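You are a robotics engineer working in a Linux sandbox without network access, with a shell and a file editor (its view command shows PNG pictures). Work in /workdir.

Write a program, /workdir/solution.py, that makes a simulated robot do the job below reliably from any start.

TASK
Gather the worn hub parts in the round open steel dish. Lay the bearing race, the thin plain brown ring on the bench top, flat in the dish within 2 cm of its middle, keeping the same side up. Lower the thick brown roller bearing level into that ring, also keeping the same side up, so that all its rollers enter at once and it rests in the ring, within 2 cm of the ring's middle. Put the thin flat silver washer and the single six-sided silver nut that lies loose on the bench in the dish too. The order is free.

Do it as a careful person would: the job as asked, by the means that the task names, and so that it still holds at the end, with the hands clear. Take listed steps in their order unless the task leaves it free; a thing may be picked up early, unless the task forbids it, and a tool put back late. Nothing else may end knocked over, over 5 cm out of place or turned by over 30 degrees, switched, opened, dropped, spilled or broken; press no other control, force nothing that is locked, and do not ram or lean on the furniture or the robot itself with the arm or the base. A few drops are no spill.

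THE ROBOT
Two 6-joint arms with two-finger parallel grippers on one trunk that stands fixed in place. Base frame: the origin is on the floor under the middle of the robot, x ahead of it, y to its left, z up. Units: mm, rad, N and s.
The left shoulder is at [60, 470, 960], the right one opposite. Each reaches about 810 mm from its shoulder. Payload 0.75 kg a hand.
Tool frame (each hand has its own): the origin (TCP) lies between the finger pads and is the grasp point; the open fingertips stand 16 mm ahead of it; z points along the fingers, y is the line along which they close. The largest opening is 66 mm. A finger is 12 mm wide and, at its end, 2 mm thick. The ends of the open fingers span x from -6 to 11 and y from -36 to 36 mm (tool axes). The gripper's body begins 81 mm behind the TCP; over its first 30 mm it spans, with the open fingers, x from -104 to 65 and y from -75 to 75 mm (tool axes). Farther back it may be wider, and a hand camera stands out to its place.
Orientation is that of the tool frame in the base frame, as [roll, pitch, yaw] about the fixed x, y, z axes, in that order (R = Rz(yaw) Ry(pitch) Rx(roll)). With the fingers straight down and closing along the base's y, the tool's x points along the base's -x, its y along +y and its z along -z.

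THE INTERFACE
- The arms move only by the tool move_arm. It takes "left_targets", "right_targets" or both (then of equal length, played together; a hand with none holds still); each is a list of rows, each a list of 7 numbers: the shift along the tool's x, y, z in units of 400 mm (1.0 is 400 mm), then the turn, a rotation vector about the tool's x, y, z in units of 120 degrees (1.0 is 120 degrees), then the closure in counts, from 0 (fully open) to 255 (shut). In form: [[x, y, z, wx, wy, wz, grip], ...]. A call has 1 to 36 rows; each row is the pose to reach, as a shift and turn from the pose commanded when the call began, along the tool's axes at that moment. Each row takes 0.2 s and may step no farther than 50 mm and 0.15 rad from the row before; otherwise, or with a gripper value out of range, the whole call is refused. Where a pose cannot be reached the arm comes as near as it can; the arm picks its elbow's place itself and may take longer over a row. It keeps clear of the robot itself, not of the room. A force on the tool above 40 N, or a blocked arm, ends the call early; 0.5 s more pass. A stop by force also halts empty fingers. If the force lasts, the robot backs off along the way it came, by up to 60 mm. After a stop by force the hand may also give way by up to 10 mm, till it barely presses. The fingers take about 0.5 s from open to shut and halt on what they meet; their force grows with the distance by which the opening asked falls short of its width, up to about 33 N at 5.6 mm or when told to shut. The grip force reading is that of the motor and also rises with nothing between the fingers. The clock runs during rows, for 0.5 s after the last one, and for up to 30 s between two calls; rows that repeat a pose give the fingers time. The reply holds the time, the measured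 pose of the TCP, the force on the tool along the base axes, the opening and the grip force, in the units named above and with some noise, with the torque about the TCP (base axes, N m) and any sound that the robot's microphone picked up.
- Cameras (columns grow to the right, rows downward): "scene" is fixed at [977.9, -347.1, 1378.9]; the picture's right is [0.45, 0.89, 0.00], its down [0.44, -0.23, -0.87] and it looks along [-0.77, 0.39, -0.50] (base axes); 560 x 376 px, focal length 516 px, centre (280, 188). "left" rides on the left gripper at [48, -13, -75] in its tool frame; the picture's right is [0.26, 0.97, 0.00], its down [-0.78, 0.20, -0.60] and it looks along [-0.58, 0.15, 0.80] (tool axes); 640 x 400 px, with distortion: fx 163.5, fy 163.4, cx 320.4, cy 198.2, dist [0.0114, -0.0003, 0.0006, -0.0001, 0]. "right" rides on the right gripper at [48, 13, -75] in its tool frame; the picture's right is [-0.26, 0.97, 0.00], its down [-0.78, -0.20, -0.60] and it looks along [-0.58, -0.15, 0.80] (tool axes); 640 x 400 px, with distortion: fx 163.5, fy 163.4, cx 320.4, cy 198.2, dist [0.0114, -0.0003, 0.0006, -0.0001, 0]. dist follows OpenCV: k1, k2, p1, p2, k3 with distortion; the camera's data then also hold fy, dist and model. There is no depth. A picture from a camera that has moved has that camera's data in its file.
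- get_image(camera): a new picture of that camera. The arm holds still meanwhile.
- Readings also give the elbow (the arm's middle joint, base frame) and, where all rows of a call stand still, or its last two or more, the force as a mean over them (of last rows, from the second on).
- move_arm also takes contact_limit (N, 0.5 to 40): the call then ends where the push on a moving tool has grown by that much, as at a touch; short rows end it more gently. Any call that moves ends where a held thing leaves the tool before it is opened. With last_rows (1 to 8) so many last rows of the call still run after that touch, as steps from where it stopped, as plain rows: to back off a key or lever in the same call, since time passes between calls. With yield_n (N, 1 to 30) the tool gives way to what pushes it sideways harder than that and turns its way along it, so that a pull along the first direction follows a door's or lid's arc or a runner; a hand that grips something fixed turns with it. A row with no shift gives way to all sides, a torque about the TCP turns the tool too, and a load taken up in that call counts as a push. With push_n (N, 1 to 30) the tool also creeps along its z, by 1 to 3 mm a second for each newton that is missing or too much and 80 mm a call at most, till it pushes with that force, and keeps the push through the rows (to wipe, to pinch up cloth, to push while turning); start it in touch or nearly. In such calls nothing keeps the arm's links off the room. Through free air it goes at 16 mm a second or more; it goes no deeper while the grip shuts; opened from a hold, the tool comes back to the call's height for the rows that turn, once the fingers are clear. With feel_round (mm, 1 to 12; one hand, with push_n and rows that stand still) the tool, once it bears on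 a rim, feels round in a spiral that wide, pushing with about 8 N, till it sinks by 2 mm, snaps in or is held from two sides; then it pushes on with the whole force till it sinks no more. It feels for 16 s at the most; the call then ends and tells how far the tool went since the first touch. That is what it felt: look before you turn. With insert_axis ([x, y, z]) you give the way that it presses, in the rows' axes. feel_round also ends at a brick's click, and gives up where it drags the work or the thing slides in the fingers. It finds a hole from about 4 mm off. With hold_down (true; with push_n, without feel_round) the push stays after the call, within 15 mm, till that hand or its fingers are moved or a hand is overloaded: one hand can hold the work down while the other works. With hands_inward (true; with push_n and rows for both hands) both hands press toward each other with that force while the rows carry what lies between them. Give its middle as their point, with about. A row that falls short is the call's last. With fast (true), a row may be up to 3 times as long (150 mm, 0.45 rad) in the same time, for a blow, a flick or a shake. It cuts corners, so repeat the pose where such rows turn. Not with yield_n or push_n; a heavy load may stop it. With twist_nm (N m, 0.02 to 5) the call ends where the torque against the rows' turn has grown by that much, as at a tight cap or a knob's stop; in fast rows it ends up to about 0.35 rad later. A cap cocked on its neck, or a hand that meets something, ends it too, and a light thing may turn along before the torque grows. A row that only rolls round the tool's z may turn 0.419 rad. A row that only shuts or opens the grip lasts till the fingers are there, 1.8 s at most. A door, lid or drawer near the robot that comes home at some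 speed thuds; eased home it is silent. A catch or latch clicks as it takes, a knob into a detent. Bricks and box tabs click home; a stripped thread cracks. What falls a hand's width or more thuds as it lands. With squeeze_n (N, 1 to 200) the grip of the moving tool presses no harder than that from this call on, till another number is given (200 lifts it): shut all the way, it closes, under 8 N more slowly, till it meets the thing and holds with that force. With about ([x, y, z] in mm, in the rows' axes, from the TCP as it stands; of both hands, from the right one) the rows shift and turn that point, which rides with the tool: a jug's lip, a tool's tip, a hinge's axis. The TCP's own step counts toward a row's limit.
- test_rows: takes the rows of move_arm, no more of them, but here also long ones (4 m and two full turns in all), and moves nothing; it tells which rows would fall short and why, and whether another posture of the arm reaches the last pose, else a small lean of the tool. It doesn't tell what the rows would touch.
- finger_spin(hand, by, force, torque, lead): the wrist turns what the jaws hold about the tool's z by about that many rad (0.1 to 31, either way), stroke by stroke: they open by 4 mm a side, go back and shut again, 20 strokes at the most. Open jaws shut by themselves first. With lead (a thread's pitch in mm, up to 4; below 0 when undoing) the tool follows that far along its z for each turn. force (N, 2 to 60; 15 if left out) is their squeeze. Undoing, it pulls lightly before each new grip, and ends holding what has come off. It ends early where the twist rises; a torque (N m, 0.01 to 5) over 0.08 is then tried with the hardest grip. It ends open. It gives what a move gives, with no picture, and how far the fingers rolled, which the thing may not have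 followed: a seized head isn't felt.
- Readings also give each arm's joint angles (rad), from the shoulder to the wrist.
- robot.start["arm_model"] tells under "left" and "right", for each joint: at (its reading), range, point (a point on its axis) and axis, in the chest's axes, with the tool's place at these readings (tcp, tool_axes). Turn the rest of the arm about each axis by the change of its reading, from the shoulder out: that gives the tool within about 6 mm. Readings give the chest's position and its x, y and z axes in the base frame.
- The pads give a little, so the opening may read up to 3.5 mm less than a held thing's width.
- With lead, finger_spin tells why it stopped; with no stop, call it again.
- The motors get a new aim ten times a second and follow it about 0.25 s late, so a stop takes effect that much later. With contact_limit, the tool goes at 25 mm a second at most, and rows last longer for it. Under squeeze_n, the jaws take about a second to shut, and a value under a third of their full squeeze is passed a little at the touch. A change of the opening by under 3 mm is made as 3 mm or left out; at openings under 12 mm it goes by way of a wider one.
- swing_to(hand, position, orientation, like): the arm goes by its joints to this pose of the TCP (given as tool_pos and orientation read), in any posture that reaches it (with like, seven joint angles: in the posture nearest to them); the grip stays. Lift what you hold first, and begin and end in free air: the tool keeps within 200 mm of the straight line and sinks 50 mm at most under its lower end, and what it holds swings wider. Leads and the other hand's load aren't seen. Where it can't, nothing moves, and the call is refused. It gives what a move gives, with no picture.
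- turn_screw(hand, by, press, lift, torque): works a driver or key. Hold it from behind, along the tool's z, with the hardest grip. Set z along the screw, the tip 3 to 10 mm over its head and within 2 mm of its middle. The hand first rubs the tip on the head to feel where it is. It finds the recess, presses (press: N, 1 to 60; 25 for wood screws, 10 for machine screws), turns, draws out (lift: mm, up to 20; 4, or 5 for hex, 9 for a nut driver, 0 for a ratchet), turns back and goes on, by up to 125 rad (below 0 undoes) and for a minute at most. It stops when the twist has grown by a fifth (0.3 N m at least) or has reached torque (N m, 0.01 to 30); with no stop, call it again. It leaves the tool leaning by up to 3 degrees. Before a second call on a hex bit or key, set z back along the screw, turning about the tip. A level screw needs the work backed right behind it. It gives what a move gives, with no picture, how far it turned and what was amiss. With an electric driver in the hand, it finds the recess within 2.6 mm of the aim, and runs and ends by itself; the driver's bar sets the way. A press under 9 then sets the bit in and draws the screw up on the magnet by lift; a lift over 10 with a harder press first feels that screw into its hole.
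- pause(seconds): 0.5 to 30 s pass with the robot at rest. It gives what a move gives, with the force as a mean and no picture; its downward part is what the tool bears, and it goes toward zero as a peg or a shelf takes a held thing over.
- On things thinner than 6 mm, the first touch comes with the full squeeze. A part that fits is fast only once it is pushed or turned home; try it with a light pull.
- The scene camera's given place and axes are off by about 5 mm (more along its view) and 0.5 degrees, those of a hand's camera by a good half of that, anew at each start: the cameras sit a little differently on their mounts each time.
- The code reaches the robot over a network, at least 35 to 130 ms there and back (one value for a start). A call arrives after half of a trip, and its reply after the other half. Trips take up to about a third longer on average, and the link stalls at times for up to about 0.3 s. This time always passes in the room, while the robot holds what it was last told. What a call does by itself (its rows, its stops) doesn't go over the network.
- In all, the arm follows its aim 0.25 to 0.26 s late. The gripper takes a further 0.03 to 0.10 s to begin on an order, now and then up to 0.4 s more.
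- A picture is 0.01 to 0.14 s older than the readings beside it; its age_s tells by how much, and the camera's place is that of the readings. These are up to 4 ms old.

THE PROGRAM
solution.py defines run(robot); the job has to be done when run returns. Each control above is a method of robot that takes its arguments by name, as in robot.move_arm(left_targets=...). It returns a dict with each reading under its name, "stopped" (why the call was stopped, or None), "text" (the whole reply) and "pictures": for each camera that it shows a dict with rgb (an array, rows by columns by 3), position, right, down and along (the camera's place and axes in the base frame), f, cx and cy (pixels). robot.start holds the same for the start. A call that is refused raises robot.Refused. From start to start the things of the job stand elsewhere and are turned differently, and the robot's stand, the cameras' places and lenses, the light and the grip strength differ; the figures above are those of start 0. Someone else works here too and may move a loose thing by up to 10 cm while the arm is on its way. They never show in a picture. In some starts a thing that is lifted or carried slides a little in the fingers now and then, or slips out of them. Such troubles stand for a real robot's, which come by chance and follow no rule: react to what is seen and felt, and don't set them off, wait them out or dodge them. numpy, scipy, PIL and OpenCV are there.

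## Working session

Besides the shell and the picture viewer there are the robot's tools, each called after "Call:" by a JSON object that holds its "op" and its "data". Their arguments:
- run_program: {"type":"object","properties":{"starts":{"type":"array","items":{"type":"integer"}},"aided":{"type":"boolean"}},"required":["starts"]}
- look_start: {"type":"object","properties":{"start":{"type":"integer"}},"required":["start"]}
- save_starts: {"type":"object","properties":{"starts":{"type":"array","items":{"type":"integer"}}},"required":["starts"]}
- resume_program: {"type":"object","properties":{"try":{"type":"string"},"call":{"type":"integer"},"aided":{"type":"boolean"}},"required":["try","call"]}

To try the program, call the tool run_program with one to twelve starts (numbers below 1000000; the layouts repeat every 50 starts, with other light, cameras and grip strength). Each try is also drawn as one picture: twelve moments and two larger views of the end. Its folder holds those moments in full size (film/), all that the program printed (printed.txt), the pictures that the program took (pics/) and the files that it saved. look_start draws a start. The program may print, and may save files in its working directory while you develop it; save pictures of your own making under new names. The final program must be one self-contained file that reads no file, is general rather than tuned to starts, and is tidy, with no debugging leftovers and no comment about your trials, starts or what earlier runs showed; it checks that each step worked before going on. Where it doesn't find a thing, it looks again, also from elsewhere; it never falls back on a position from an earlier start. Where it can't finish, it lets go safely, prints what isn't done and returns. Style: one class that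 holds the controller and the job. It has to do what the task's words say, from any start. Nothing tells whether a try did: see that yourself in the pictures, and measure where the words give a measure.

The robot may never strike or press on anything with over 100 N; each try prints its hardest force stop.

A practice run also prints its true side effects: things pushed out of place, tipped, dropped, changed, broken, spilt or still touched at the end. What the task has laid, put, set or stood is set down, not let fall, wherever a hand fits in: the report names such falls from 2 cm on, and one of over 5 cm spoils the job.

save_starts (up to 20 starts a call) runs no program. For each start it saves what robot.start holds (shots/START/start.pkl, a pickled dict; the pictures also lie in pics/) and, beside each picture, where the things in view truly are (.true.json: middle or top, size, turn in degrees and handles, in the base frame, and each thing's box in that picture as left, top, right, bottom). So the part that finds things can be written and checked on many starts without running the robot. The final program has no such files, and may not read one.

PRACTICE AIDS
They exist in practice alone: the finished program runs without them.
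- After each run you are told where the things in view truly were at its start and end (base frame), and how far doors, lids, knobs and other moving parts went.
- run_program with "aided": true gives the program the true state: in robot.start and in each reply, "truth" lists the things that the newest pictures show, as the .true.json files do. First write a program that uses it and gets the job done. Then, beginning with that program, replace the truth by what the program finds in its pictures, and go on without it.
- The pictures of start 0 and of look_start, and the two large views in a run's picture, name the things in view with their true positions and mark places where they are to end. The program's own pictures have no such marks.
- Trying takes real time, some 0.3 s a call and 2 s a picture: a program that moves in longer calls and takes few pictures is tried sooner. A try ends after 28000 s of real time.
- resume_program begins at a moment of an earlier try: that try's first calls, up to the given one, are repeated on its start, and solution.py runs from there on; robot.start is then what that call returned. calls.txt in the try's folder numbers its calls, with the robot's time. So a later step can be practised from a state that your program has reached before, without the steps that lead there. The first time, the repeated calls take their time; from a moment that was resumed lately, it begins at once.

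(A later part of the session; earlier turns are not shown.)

View /workdir/view/zoom.png

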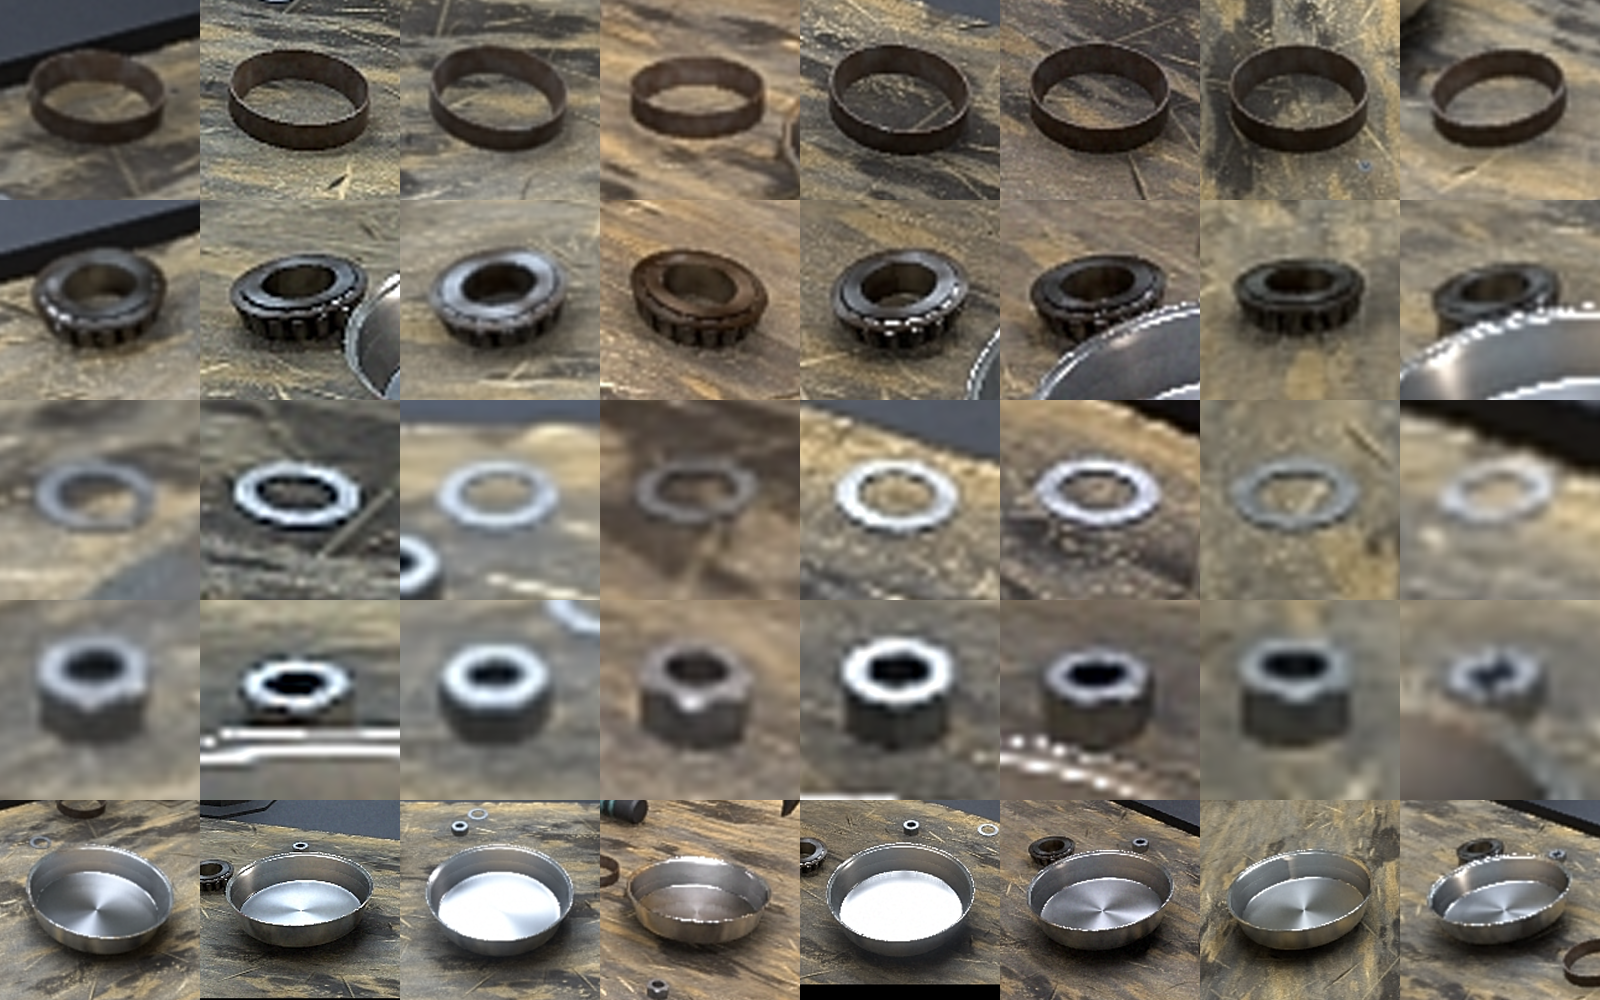

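```bash
cd /workdir; cat > tools/base.py <<'E'
import numpy as np, pickle
from scipy.spatial.transform import Rotation as Rot
np.set_printoptions(precision=2, suppress=True, linewidth=200)
SH={'left':np.array([60,470,960.]),'right':np.array([60,-470,960.])}
def lean(head, tilt):
    h=np.array([np.cos(head),np.sin(head),0]); up=np.array([0,0,1.])
    z=h*np.sin(tilt)-up*np.cos(tilt); y=np.cross(up,h)
    return np.column_stack([np.cross(y,z),y,z])
class Arm:
    def __init__(s,robot):
        s.r=robot; s.last=robot.start; s.log=[]
        s.cmd={h:s.read(h) for h in SH}; s.grip={h:0 for h in SH}
    def read(s,h):
        return np.array(s.last[h+'_tool_pos'],float), Rot.from_euler('xyz',s.last[h+'_orientation']).as_matrix()
    def move(s,h,p,R,grip=None,step=40,turn=0.12,hold=0,**kw):
        p0,R0=s.cmd[h]; p=np.array(p,float)
        if grip is not None: s.grip[h]=grip
        d=R0.T@(p-p0); w=Rot.from_matrix(R0.T@R).as_rotvec()
        n=int(max(1,np.ceil(np.linalg.norm(d)/step),np.ceil(np.linalg.norm(w)/turn)))
        rows=[[*(d*min(k,n)/n/400),*(w*min(k,n)/n/(2*np.pi/3)),s.grip[h]] for k in range(1,n+1+hold)]
        rows=[[float(v) for v in r] for r in rows]
        s.last=s.r.move_arm(**{h+'_targets':rows},**kw); s.cmd[h]=(p,R)
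        q,Q=s.read(h)
        print(h,'t',s.last['time_s'],'cmd',p,'err',q-p,np.degrees(Rot.from_matrix(Q@R.T).as_rotvec()),'F',s.last[h+'_wrist_force'],'w',s.last[h+'_gripper_width'],s.last[h+'_grip_force'],s.last['stopped'],list(s.last.get('pictures',{})))
        s.log.append(dict(kind='move',hand=h,cmd=(p,R),reply={k:v for k,v in s.last.items() if k!='pictures'}))
        return s.last
    def pic(s,c,tag=''):
        r=s.r.get_image(camera=c)
        s.log.append(dict(kind='pic',cam=c,tag=tag,reply=r,last={k:v for k,v in s.last.items() if k!='pictures'}))
        return r
    def save(s): pickle.dump(s.log,open('log.pkl','wb'))
    def truth(s,name):
        for t in s.r.start['truth']:
            if t['name']==name: return np.array(t['centre'])
E
cat > exp1.py <<'E'
def run(robot):
    a=Arm(robot)
    print(type(robot.start['truth']), str(robot.start['truth'])[:300])
    p,R=a.cmd['right']
    r=a.move('right',p,R); print(r['text'])
    r=a.pic('right'); print(r['text'], r.keys())
    b=np.array([338,-158,900.])
    hd=np.arctan2(b[1]+470,b[0]-60)
    for z,t in [(180,0),(120,0),(70,0),(120,15),(70,15),(100,30),(60,30)]:
        a.move('right',b+[0,0,z],lean(hd,np.radians(t)),hold=2)
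        a.pic('right')
    a.pic('scene')
    p,R=a.cmd['right']
    for d in [1,1,1,1,2,2,-1,-1,-1,-1,-2,-2]:
        p=p+[d,0,0]; a.move('right',p,R)
    for d in [1,1,1,1,2,2,-1,-1,-1,-1,-2,-2]:
        p=p+[0,0,d]; a.move('right',p,R)
    a.move('right',p+[0,0,80],R)
    b=np.array([520,-13,900.]);hd=np.arctan2(b[1]+470,b[0]-60)
    for z,t in [(130,30),(80,30)]:
        r=a.move('right',b+[0,0,z],lean(hd,np.radians(t)),hold=2); print(r['text'])
        a.pic('right')
    a.pic('scene');a.pic('left')
    a.save()
E
cat tools/base.py exp1.py > solution.py
```

```text
(no output)
```

Call:
{"op": "run_program", "data": {"starts": [0], "aided": true}}

```text
start 0: the program ran to its end; ended at 36 s after 48 calls; force stops 0; side effects: none; picture: runs/003_start0/film.png
truly, at the start (base frame, mm): worn bearing race middle [333.0, 105.0, 907.0], turned -114.0 degrees; dish top [530.0, -3.0, 914.0], turned 25.0 degrees; used outer wheel bearing middle [338.0, -158.0, 908.0], turned -13.0 degrees; flat washer middle [385.0, 13.0, 901.0], turned 57.0 degrees; parts dish middle [530.0, -3.0, 921.0], turned 25.0 degrees; large hex nut middle [370.0, -100.0, 905.0], turned -90.0 degrees; hand ratchet middle [550.0, 318.0, 910.0], turned -90.0 degrees; hand ratchet reverse lever middle [546.0, 381.0, 919.0], turned to -30.0 degrees (shut -30.0, open 30.0); grease brush middle [398.0, 463.0, 904.0], turned -89.0 degrees
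truly, at the end (base frame, mm): worn bearing race middle [333.0, 105.0, 907.0], turned -114.0 degrees; dish top [530.0, -3.0, 914.0], turned 25.0 degrees; used outer wheel bearing middle [338.0, -158.0, 908.0], turned -13.0 degrees; parts dish middle [530.0, -3.0, 921.0], turned 25.0 degrees; large hex nut middle [370.0, -100.0, 905.0], turned -90.0 degrees; battery pack middle [680.0, 199.0, 921.0], turned 97.0 degrees; hand ratchet middle [550.0, 318.0, 910.0], turned -90.0 degrees; deep socket middle [719.0, -280.0, 935.0], turned 45.0 degrees; cordless ratchet trigger middle [680.0, 290.0, 946.0], slid to -0.0 (shut 0.0, open 4.0); cordless ratchet middle [680.0, 339.0, 921.0], turned 100.0 degrees; hand ratchet reverse lever middle [546.0, 381.0, 919.0], turned to -30.0 degrees (shut -30.0, open 30.0); hand ratchet drive square middle [550.0, 410.0, 921.0], turned to -0.0 degrees (shut 0.0, open 360.0); socket tray middle [654.0, -418.0, 919.0], turned -105.0 degrees; grease brush middle [398.0, 463.0, 904.0], turned -89.0 degrees
truly, parts that move: hand ratchet reverse lever turns from -30 (shut) to 30 (open) degrees: -30 at the start, -30 to -30 on the way, -30 at the end; cordless ratchet trigger slides from 0 (shut) to 4 (open) mm: -0 at the start, -0 to -0 on the way, -0 at the end; hand ratchet drive square turns from 0 (shut) to 360 (open) degrees: -0 at the start, -0 to -0 on the way, -0 at the end
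[-1.  -1.2 -5. ] [-0.41  0.88  0.02] F [5.0, 5.0, -0.9] w 66.0 0.1 None []
right t 29.2 cmd [ 338. -158.  964.] err [-0.8 -1.  -3.7] [-0.33  0.8   0.02] F [2.8, 4.2, -0.5] w 66.0 0.2 None []
right t 29.9 cmd [ 338. -158.  962.] err [ 0.  -0.3 -1.2] [-0.15  0.57 -0.01] F [6.3, 8.5, 3.0] w 66.0 0.1 None []
right t 30.7 cmd [ 338. -158.  960.] err [0.1 0.3 0. ] [0.1  0.42 0.02] F [7.6, 6.4, 3.2] w 66.0 0.1 None []
right t 31.7 cmd [ 338. -158. 1040.] err [ -1.1   0.3 -12.1] [-0.71  1.15  0.02] F [0.7, -0.3, -8.1] w 66.0 0.1 None []
right t 33.9 cmd [ 520.  -13. 1030.] err [-3.8  2.4  2.3] [0.13 0.26 0.53] F [-23.6, -22.3, -11.5] w 66.0 0.1 None []
time_s: 33.9
left_tool_pos: [274.7, 91.1, 1128.6]
left_orientation: [3.13, -0.007, 3.138]
left_wrist_force: [-0.4, 0.6, -1.1]
left_mean force: [-0.64, 0.71, -0.43]
left_wrist_torque: [-0.07, 0.03, -0.01]
left_gripper_width: 66.0
left_grip_force: 0.0
left_joint angles: [1.056, 0.346, 0.0, 0.862, 0.0, 1.948, 1.051]
left_elbow: [138.3, 333.1, 1222.2]
right_tool_pos: [516.2, -10.6, 1032.3]
right_orientation: [3.136, 0.522, -2.353]
right_wrist_force: [-23.6, -22.3, -11.5]
right_mean force: [-19.1, -18.73, -8.8]
right_wrist_torque: [0.33, -0.22, 0.07]
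right_gripper_width: 66.0
right_grip_force: 0.1
right_joint angles: [0.787, 0.822, 0.0, 0.461, 0.007, 1.337, -0.003]
right_elbow: [244.0, -285.9, 1121.0]
right joints allow a turn about the tool's z of: [2.967, -2.967]
chest position: [0.1, 0.1, 960.0]
chest axes: [[1.0, 0.0, 0.0], [0.0, 1.0, 0.0], [0.0, 0.0, 1.0]]
right t 35.3 cmd [520. -13. 980.] err [ -1.2   1.5 -19.6] [-1.28  1.68  0.24] F [26.3, 26.5, 5.6] w 66.0 0.1 None []
time_s: 35.3
left_tool_pos: [274.7, 91.1, 1128.6]
left_orientation: [3.13, -0.007, 3.138]
left_wrist_force: [-0.7, 1.2, -0.2]
left_mean force: [-0.17, 0.71, -0.47]
left_wrist_torque: [-0.06, 0.04, 0.03]
left_gripper_width: 66.0
left_grip_force: 0.1
left_joint angles: [1.056, 0.346, 0.0, 0.862, 0.0, 1.948, 1.051]
left_elbow: [138.3, 333.1, 1222.2]
right_tool_pos: [518.8, -11.5, 960.4]
right_orientation: [3.136, 0.487, -2.358]
right_wrist_force: [26.3, 26.5, 5.6]
right_mean force: [24.7, 25.22, 4.29]
right_wrist_torque: [-0.23, 0.33, 0.06]
right_gripper_width: 66.0
right_grip_force: 0.1
right_joint angles: [0.784, 0.794, 0.0, 0.747, 0.005, 1.115, -0.003]
right_elbow: [241.2, -290.1, 1128.0]
right joints allow a turn about the tool's z of: [2.967, -2.967]
chest position: [0.1, 0.1, 960.0]
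chest axes: [[1.0, 0.0, 0.0], [0.0, 1.0, 0.0], [0.0, 0.0, 1.0]]
```

```bash
cd /workdir; ls runs/003_start0 runs/003_start0/*/; grep -v "^left_\|^right_\|^chest" runs/003_start0/printed.txt | head -60; head -20 runs/003_start0/calls.txt | cut -c1-200
```

```text
runs/003_start0:
calls.txt
film
film.png
log.pkl
pics
printed.txt
solution.py

runs/003_start0/film/:
00_0s.png
01_6s.png
02_12s.png
03_12s.png
04_12s.png
05_18s.png
06_23s.png
07_28s.png
08_34s.png
09_34s.png
10_35s.png
11_36s.png

runs/003_start0/pics/:
000_left.json
000_left.png
000_right.json
000_right.png
000_scene.json
000_scene.png
002_right.json
002_right.png
004_right.json
004_right.png
006_right.json
006_right.png
009_right.json
009_right.png
011_right.json
011_right.png
013_right.json
013_right.png
015_right.json
015_right.png
018_right.json
018_right.png
019_scene.json
019_scene.png
050_right.json
050_right.png
052_right.json
052_right.png
053_scene.json
053_scene.png
054_left.json
054_left.png
<class 'list'> [{'name': 'worn bearing race', 'centre': [333.0, 105.0, 907.0], 'size': [66.0, 64.0, 14.0], 'yaw': -114.0, 'tilt': 0, 'foot_top_z': [900.0, 914.0]}, {'name': 'dish', 'top': [530.0, -3.0, 914.0], 'size': [94.0, 94.0], 'yaw': 25.0}, {'name': 'used outer wheel bearing', 'centre': [338.0, -158.0, 908.0]
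right t 0.8 cmd [ 263.5 -120.7 1128. ] err [-0.1 -0.3  0. ] [-0.11  0.11  0.05] F [-3.8, -5.9, -6.2] w 66.0 0.1 None []
time_s: 0.8
right joints allow a turn about the tool's z of: [1.92, -4.014]
taken dict_keys(['stopped', 'text', 'taken', 'truth', 'pictures'])
right t 3.4 cmd [ 338. -158. 1080.] err [0.  0.4 4.9] [ 0.44 -0.11 -0.19] F [3.9, 5.5, 8.4] w 66.0 0.0 None []
right t 4.8 cmd [ 338. -158. 1020.] err [ 0.7 -0.1 -1. ] [-0.03  0.31 -0.19] F [6.2, 7.5, 5.6] w 66.0 0.0 None []
right t 6.2 cmd [ 338. -158.  970.] err [1.2 0.5 6.9] [ 0.69 -0.34 -0.19] F [2.7, 2.2, 7.0] w 66.0 0.0 None []
right t 7.9 cmd [ 338. -158. 1020.] err [ 0.5  0.6 -6. ] [-0.56  0.99 -0.1 ] F [12.3, 11.9, 4.6] w 66.0 0.1 None []
right t 9.3 cmd [ 338. -158.  970.] err [-0.6  0.   7.6] [ 0.68 -0.12 -0.09] F [3.3, 2.4, 7.1] w 66.0 0.1 None []
right t 10.9 cmd [ 338. -158. 1000.] err [-0.1  0.6 -4.3] [-0.38  0.92 -0.06] F [9.9, 12.2, 3.2] w 66.0 0.0 None []
right t 12.1 cmd [ 338. -158.  960.] err [-0.2  1.4  8.7] [ 0.81 -0.16 -0.06] F [1.7, 2.7, 7.3] w 66.0 0.1 None []
right t 13.0 cmd [ 339. -158.  960.] err [-0.6  0.8  7.6] [ 0.78 -0.19  0.03] F [0.8, 3.1, 7.7] w 66.0 0.0 None []
right t 13.9 cmd [ 340. -158.  960.] err [-1.2  0.2  5.4] [ 0.49 -0.   -0.  ] F [-4.6, -2.7, 2.5] w 66.0 0.0 None []
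right t 14.7 cmd [ 341. -158.  960.] err [-2.   0.   5.2] [ 0.49 -0.   -0.  ] F [-3.8, -1.3, 4.1] w 66.0 0.1 None []
right t 15.4 cmd [ 342. -158.  960.] err [-2.  -0.7  4.6] [ 0.45  0.04 -0.  ] F [-3.7, -2.7, 4.0] w 66.0 0.0 None []
right t 16.2 cmd [ 344. -158.  960.] err [-3.3 -1.3  3.7] [ 0.36  0.11 -0.  ] F [-6.6, -5.0, -0.2] w 66.0 0.0 None []
right t 17.0 cmd [ 346. -158.  960.] err [-4.3 -1.8  0.9] [ 0.06  0.38 -0.  ] F [-9.3, -7.2, -1.9] w 66.0 0.0 None []
right t 17.7 cmd [ 345. -158.  960.] err [-3.1 -1.7  1.1] [ 0.15  0.31 -0.  ] F [-9.7, -7.6, -1.5] w 66.0 0.1 None []
right t 18.5 cmd [ 344. -158.  960.] err [-1.9 -1.5  1.3] [ 0.15  0.31 -0.  ] F [-7.9, -9.6, -1.5] w 66.0 0.1 None []
right t 19.3 cmd [ 343. -158.  960.] err [-0.9 -1.4  1.6] [ 0.15  0.31 -0.  ] F [-3.6, -4.5, 0.1] w 66.0 0.0 None []
right t 20.0 cmd [ 342. -158.  960.] err [-0.1 -0.9  1.7] [ 0.19  0.27 -0.  ] F [1.0, -1.0, 2.9] w 66.0 0.0 None []
right t 20.8 cmd [ 340. -158.  960.] err [0.7 0.2 1.5] [ 0.24  0.23 -0.12] F [3.3, 1.5, 3.6] w 66.0 0.1 None []
right t 21.6 cmd [ 338. -158.  960.] err [ 1.2  0.1 -0.1] [ 0.06  0.38 -0.12] F [7.7, 6.4, 3.5] w 66.0 0.0 None []
right t 22.3 cmd [ 338. -158.  961.] err [ 0.9  0.2 -1.3] [ 0.06  0.38 -0.12] F [5.0, 4.6, -0.7] w 66.0 0.0 None []
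right t 23.1 cmd [ 338. -158.  962.] err [ 0.7  0.1 -2.4] [ 0.06  0.38 -0.12] F [3.1, 3.2, -2.4] w 66.0 0.1 None []
right t 23.8 cmd [ 338. -158.  963.] err [ 0.2 -0.2 -3.4] [-0.11  0.53 -0.12] F [3.0, 2.5, -3.5] w 66.0 0.0 None []
right t 24.6 cmd [ 338. -158.  964.] err [-0.4 -0.9 -4.9] [-0.28  0.69 -0.01] F [1.3, -0.6, -5.4] w 66.0 0.1 None []
right t 25.4 cmd [ 338. -158.  966.] err [-0.9 -2.  -7.5] [-0.54  0.99  0.02] F [1.3, 0.1, -8.0] w 66.0 0.0 None []
right t 26.1 cmd [ 338. -158.  968.] err [-2.1 -2.3 -9.6] [-0.83  1.18 -0.01] F [-0.5, -1.4, -10.1] w 66.0 0.1 None []
right t 26.9 cmd [ 338. -158.  967.] err [-1.7 -1.9 -8.1] [-0.75  1.11 -0.01] F [-0.1, -1.4, -7.3] w 66.0 0.2 None []
right t 27.7 cmd [ 338. -158.  966.] err [-1.5 -1.6 -6.7] [-0.75  1.11 -0.01] F [-1.4, -0.4, -5.0] w 66.0 0.2 None []
right t 28.4 cmd [ 338. -158.  965.] err [-1.  -1.2 -5. ] [-0.41  0.88  0.02] F [5.0, 5.0, -0.9] w 66.0 0.1 None []
right t 29.2 cmd [ 338. -158.  964.] err [-0.8 -1.  -3.7] [-0.33  0.8   0.02] F [2.8, 4.2, -0.5] w 66.0 0.2 None []
right t 29.9 cmd [ 338. -158.  962.] err [ 0.  -0.3 -1.2] [-0.15  0.57 -0.01] F [6.3, 8.5, 3.0] w 66.0 0.1 None []
right t 30.7 cmd [ 338. -158.  960.] err [0.1 0.3 0. ] [0.1  0.42 0.02] F [7.6, 6.4, 3.2] w 66.0 0.1 None []
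right t 31.7 cmd [ 338. -158. 1040.] err [ -1.1   0.3 -12.1] [-0.71  1.15  0.02] F [0.7, -0.3, -8.1] w 66.0 0.1 None []
right t 33.9 cmd [ 520.  -13. 1030.] err [-3.8  2.4  2.3] [0.13 0.26 0.53] F [-23.6, -22.3, -11.5] w 66.0 0.1 None []
time_s: 33.9
right joints allow a turn about the tool's z of: [2.967, -2.967]
right t 35.3 cmd [520. -13. 980.] err [ -1.2   1.5 -19.6] [-1.28  1.68  0.24] F [26.3, 26.5, 5.6] w 66.0 0.1 None []
time_s: 35.3
right joints allow a turn about the tool's z of: [2.967, -2.967]
1 0.8 s move_arm
2 0.8 s get_image
3 3.4 s move_arm
4 3.5 s get_image
5 4.8 s move_arm
6 4.9 s get_image
7 6.2 s move_arm
8 6.3 s get_image
9 7.9 s move_arm
10 7.9 s get_image
11 9.3 s move_arm
12 9.3 s get_image
13 10.9 s move_arm
14 11.0 s get_image
15 12.1 s move_arm
16 12.2 s get_image
17 12.2 s get_image
18 13.0 s move_arm
19 13.9 s move_arm
20 14.7 s move_arm
```

View /workdir/runs/003_start0/film.png

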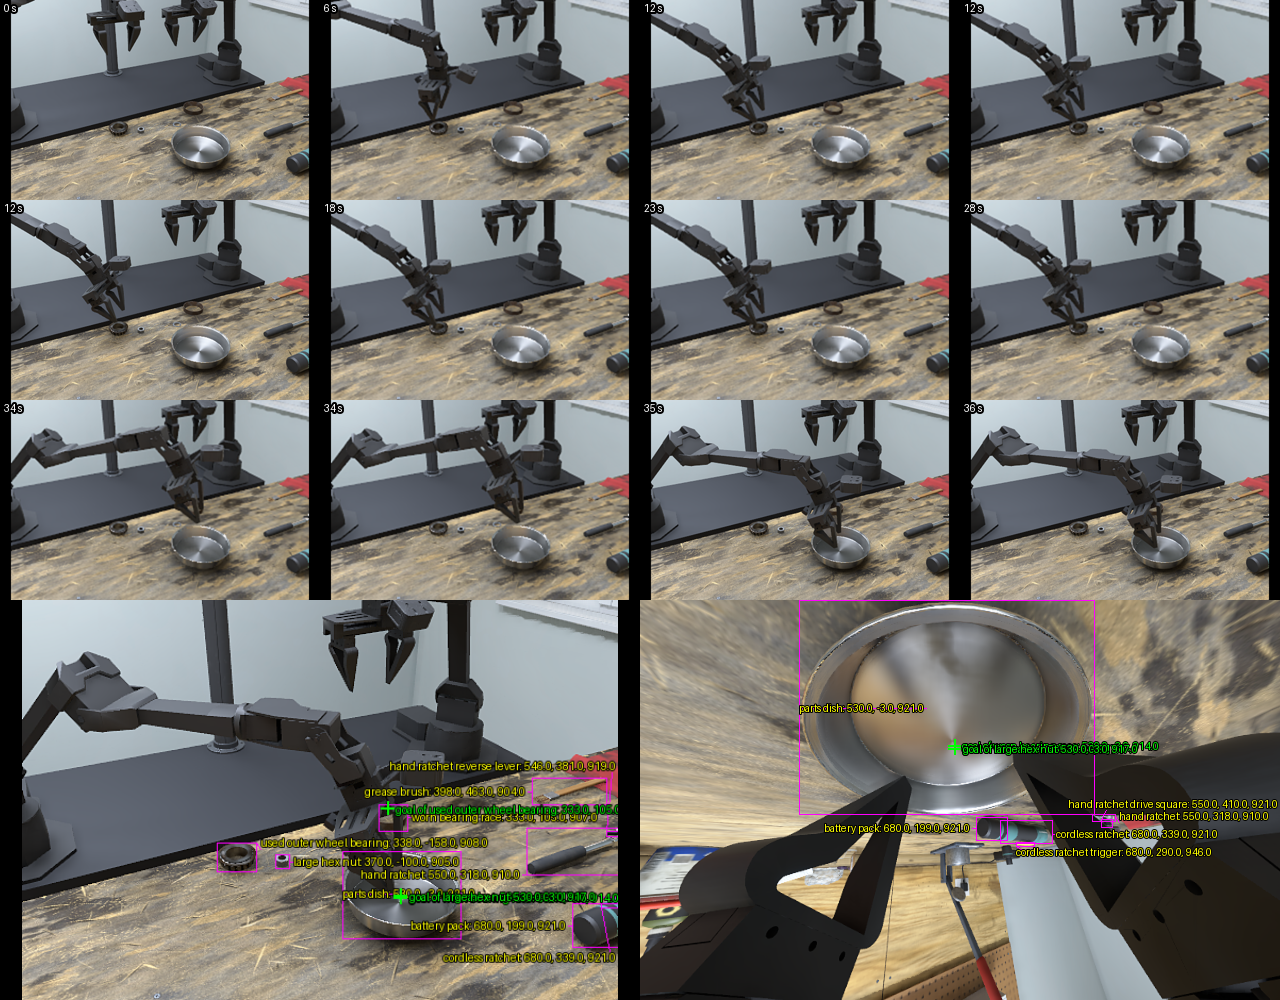

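```bash
cd /workdir; cat > tools/mont.py <<'E'
import sys,cv2,numpy as np,os
out=sys.argv[1]; n=int(sys.argv[2]); ims=[]
for f in sys.argv[3:]:
    im=cv2.imread(f); im=cv2.resize(im,(640,400)) if im.shape[:2]!=(400,640) else im
    cv2.putText(im,os.path.basename(f),(5,390),0,0.5,(0,255,255),1); ims.append(im)
while len(ims)%n: ims.append(np.zeros_like(ims[0]))
cv2.imwrite(out,np.vstack([np.hstack(ims[i:i+n]) for i in range(0,len(ims),n)]))
E
cd runs/003_start0/pics; python3 /workdir/tools/mont.py /workdir/view/m.png 3 004_right.png 006_right.png 009_right.png 011_right.png 013_right.png 015_right.png 018_right.png 050_right.png 054_left.png
```

```text
(no output)
```

View /workdir/view/m.png

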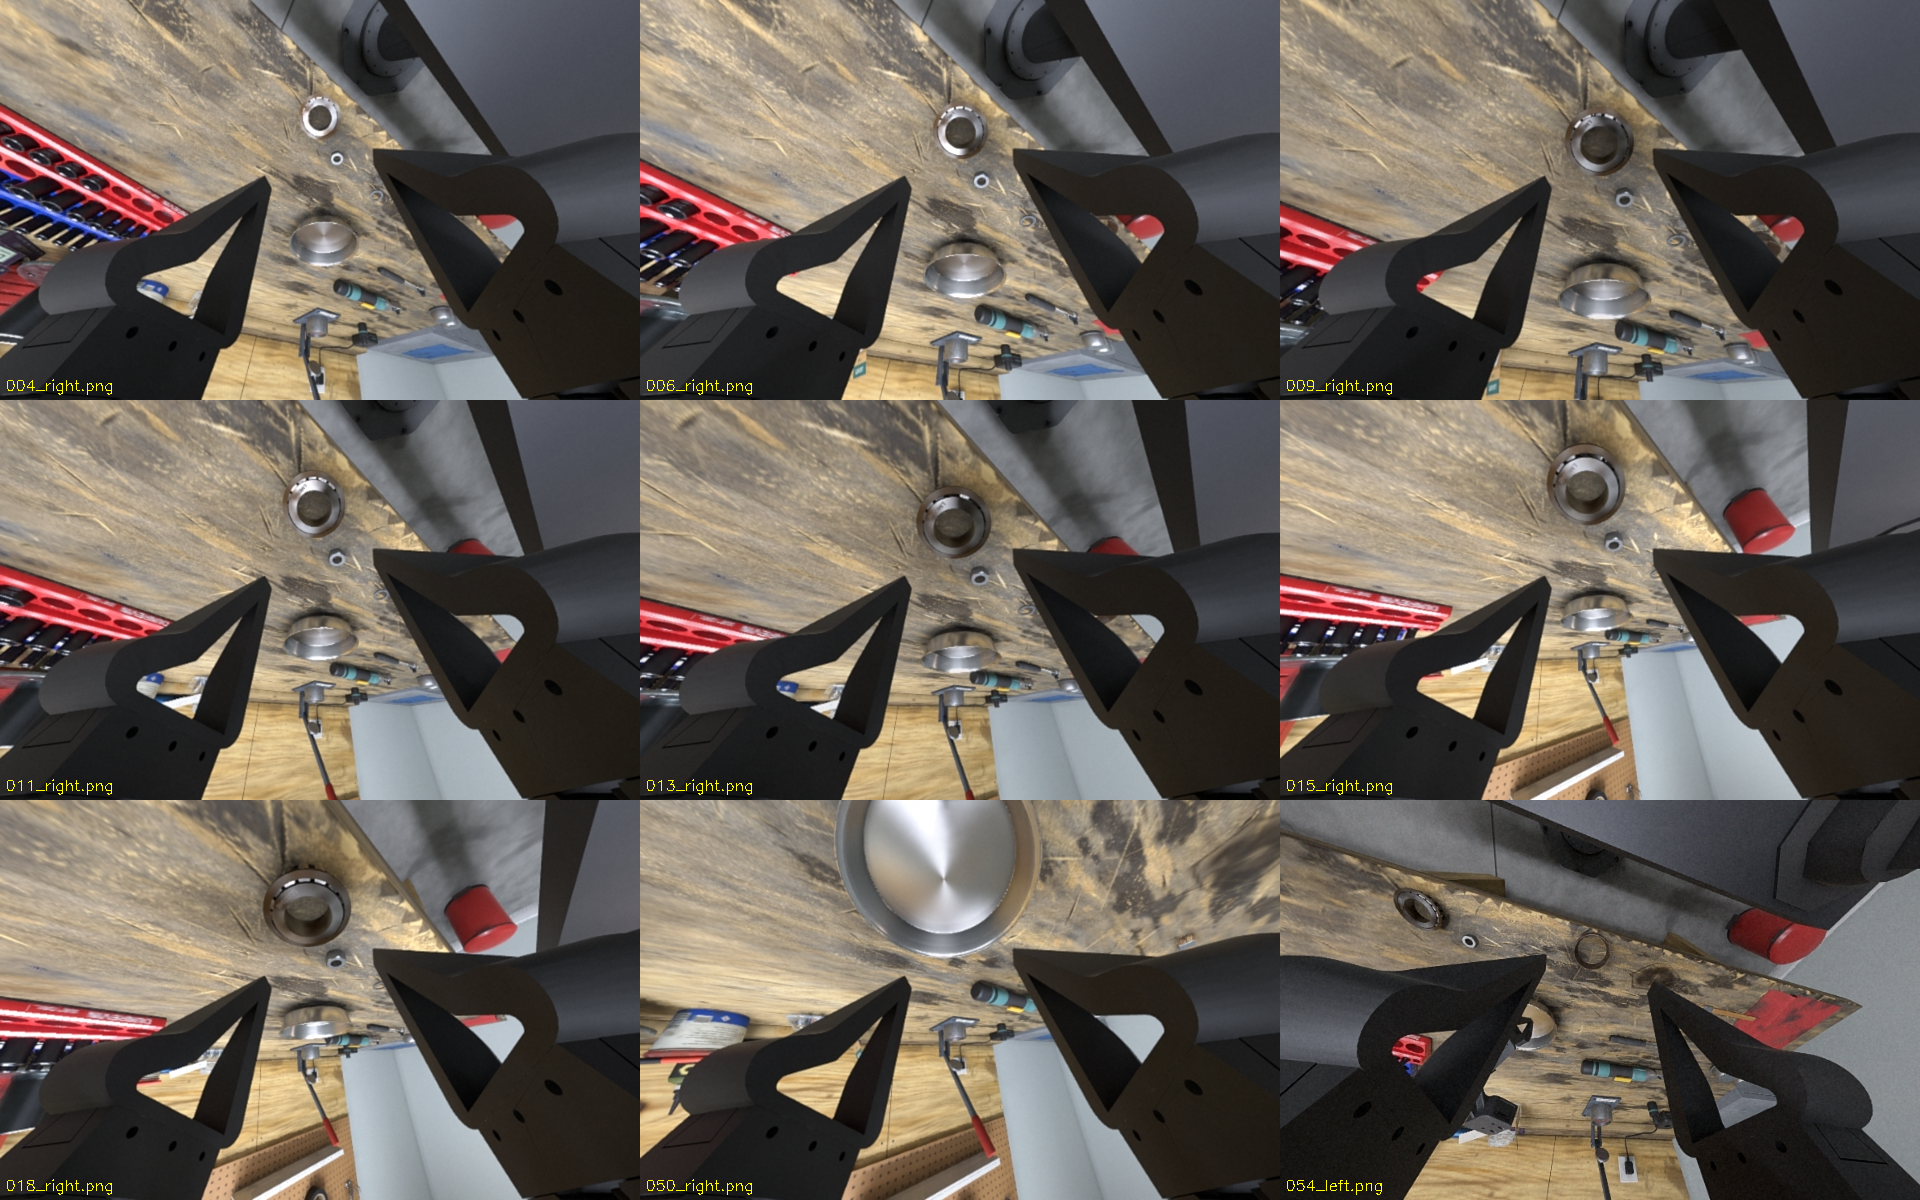

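```bash
cd /workdir; python3 - <<'E'
import pickle,numpy as np,cv2
for h in ['left','right']:
    ims=[pickle.load(open(f'shots/{s}/start.pkl','rb'))['pictures'][h] for s in range(30)]
    print(h,set((p['f'],p['fy'],p['cx'],p['cy'],tuple(p['dist'])) for p in ims))
    rows=[]
    for k in range(0,12,3):
        rows.append(np.hstack([cv2.resize(p['rgb'][130:210,240:410,::-1],None,fx=3.5,fy=3.5,interpolation=cv2.INTER_CUBIC) for p in ims[k:k+3]]))
    cv2.imwrite(f'view/tips_{h}.png',np.vstack(rows))
E
```

```text
left {(163.5, 163.4, 320.4, 198.2, (np.float64(0.0114), np.float64(-0.0003), np.float64(0.0006), np.float64(-0.0001), np.float64(0.0)))}
right {(163.5, 163.4, 320.4, 198.2, (np.float64(0.0114), np.float64(-0.0003), np.float64(0.0006), np.float64(-0.0001), np.float64(0.0)))}
```

View /workdir/view/tips_right.png

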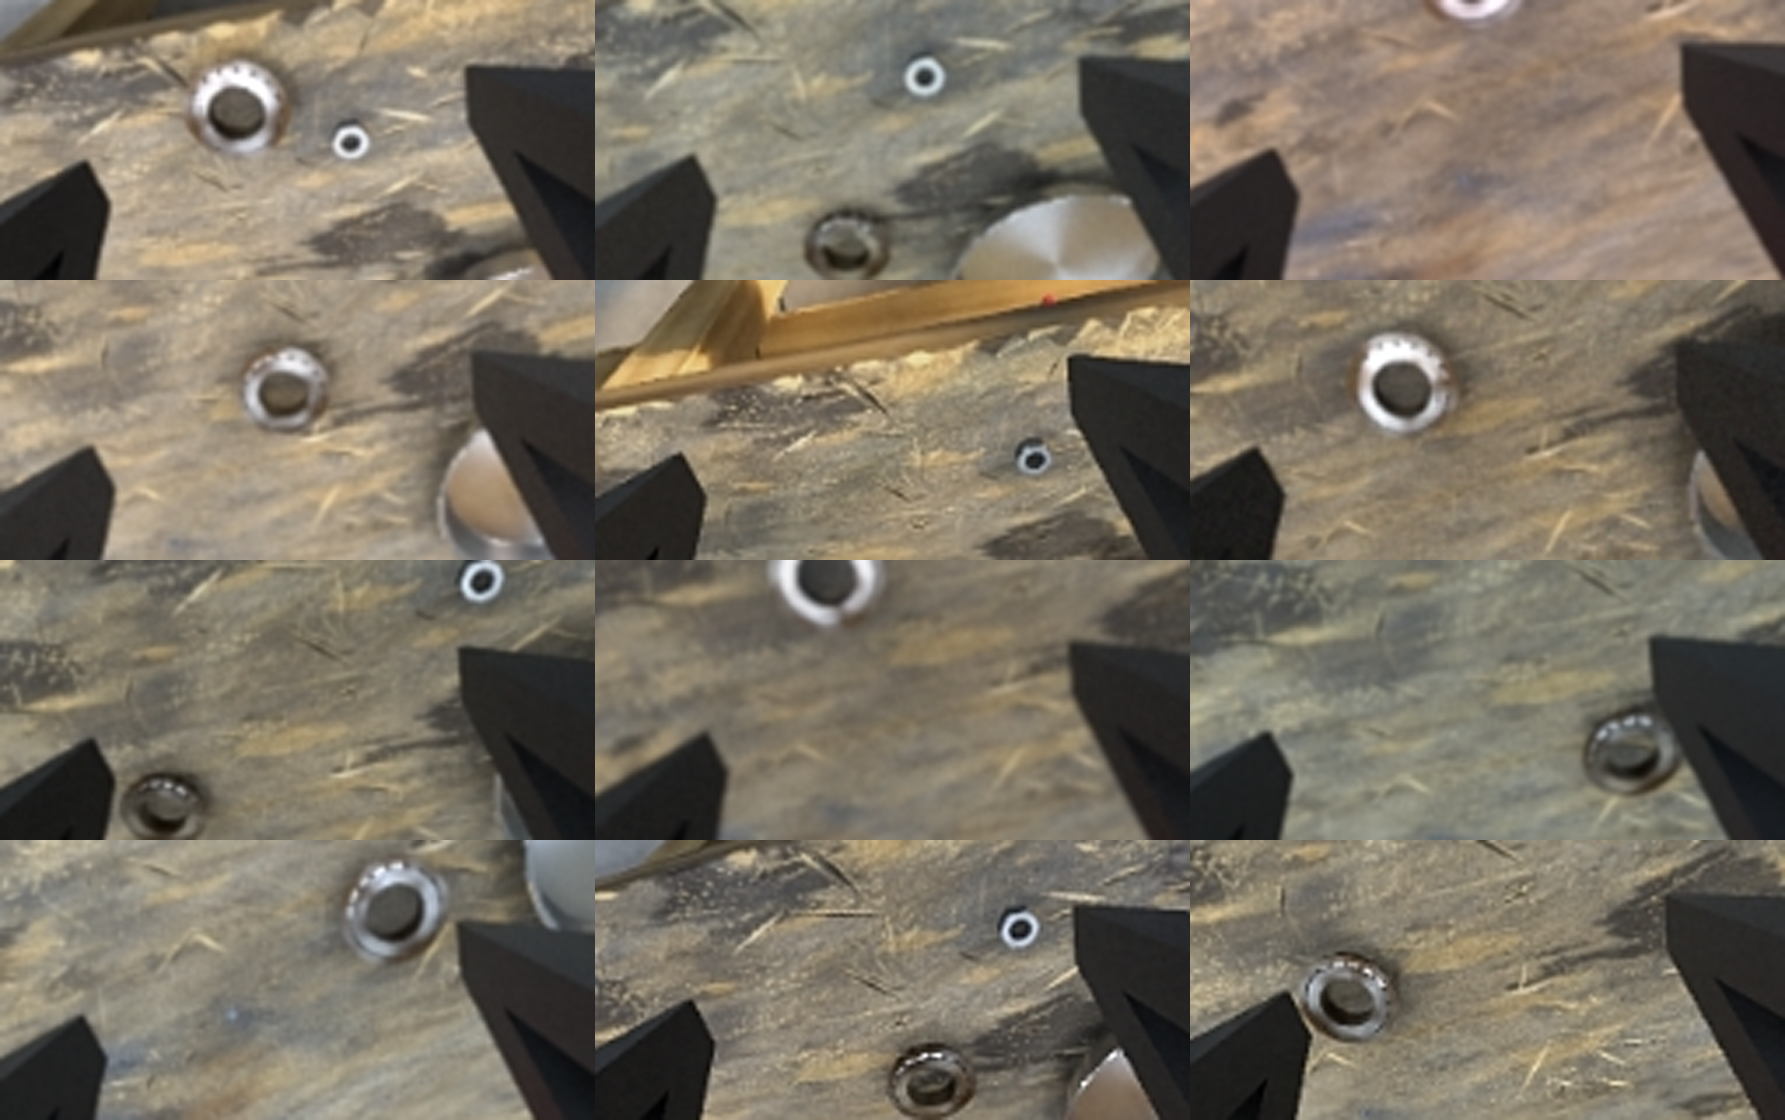

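```bash
cd /workdir; cat > tools/vis.py <<'E'
import numpy as np, cv2, pickle, time
from types import SimpleNamespace as NS
from scipy.spatial.transform import Rotation as Rot
from scipy.optimize import least_squares
np.set_printoptions(precision=2, suppress=True, linewidth=200)
BZ=900.
def mkview(pic,name):
    R=np.column_stack([pic['right'],pic['down'],pic['along']]); u,_,vt=np.linalg.svd(R); R=u@vt
    v=NS(name=name,rgb=pic['rgb'],p0=np.array(pic['position'],float),R0=R,f=np.array([pic['f'],pic.get('fy',pic['f'])]),c=np.array([pic['cx'],pic['cy']])-0.5,dist=np.array(pic.get('dist',np.zeros(5))))
    v.p,v.R=v.p0.copy(),R.copy()
    h,w=v.rgb.shape[:2]; v.mask=np.full((h,w),255,np.uint8)
    if name!='scene':
        m=np.array([[0,270],[100,225],[265,165],[282,190],[250,400],[0,400]]); cv2.fillPoly(v.mask,[m if name=='right' else np.array([[640-x,y] for x,y in m])],0)
        m=np.array([[362,138],[640,120],[640,400],[490,400],[362,170]]); cv2.fillPoly(v.mask,[m if name=='right' else np.array([[640-x,y] for x,y in m])],0)
    return v
def distort(v,x,y):
    k1,k2,p1,p2,k3=v.dist; r2=np.minimum(x*x+y*y,8); g=1+r2*(k1+r2*(k2+r2*k3))
    return x*g+2*p1*x*y+p2*(r2+2*x*x), y*g+p1*(r2+2*y*y)+2*p2*x*y
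def project(v,P,p=None,R=None):
    Q=(P-(v.p if p is None else p))@(v.R if R is None else R); z=np.maximum(Q[...,2],1e-3)
    x,y=distort(v,Q[...,0]/z,Q[...,1]/z)
    return np.stack([x*v.f[0]+v.c[0],y*v.f[1]+v.c[1]],-1)
def rays(v,uv):
    t=(np.asarray(uv,float)-v.c)/v.f; x,y=t[...,0].copy(),t[...,1].copy()
    for _ in range(6):
        a,b=distort(v,x,y); x+=t[...,0]-a; y+=t[...,1]-b
    return np.stack([x,y,np.ones_like(x)],-1)
def hit(p,R,r,z=BZ):
    d=r@R.T; return p+d*((z-p[2])/d[...,2:3])
def grid(x0,y0,nx,ny,res,z):
    X,Y=np.meshgrid(x0+res*np.arange(nx),y0+res*np.arange(ny),indexing='ij')
    return np.stack([X,Y,np.full_like(X,z)],-1)
def warp(v,G):
    uv=np.clip(project(v,G),-1e4,1e4).astype(np.float32)
    return cv2.remap(v.rgb,uv,None,cv2.INTER_CUBIC),cv2.remap(v.mask,uv,None,cv2.INTER_NEAREST)
def load(run):
    log=pickle.load(open(run+'/log.pkl','rb')); V=[]
    for e in log:
        if e['kind']=='pic':
            v=mkview(e['reply']['pictures'][e['cam']],e['cam']); v.last=e['last']; v.tag=e['tag']; v.truth=e['reply'].get('truth'); V.append(v)
    return V,log
E
cat > tools/t1.py <<'E'
import sys; sys.path.insert(0,'/workdir/tools')
from vis import *
V,log=load('runs/003_start0')
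st=pickle.load(open('shots/0/start.pkl','rb'))
V=[mkview(st['pictures']['scene'],'scene')]+[v for v in V if v.name!='scene']
G=grid(230,-400,420,700,1.0,BZ)
ims=[]
for v in V:
    im,m=warp(v,G); im[m==0]=0; ims.append(im[:,:,::-1])
cv2.imwrite('view/m.png',cv2.resize(np.vstack([np.hstack(ims[i:i+3]) for i in range(0,12,3)]),None,fx=0.85,fy=0.85,interpolation=cv2.INTER_AREA))
E
python3 tools/t1.py
```

```text
(no output)
```

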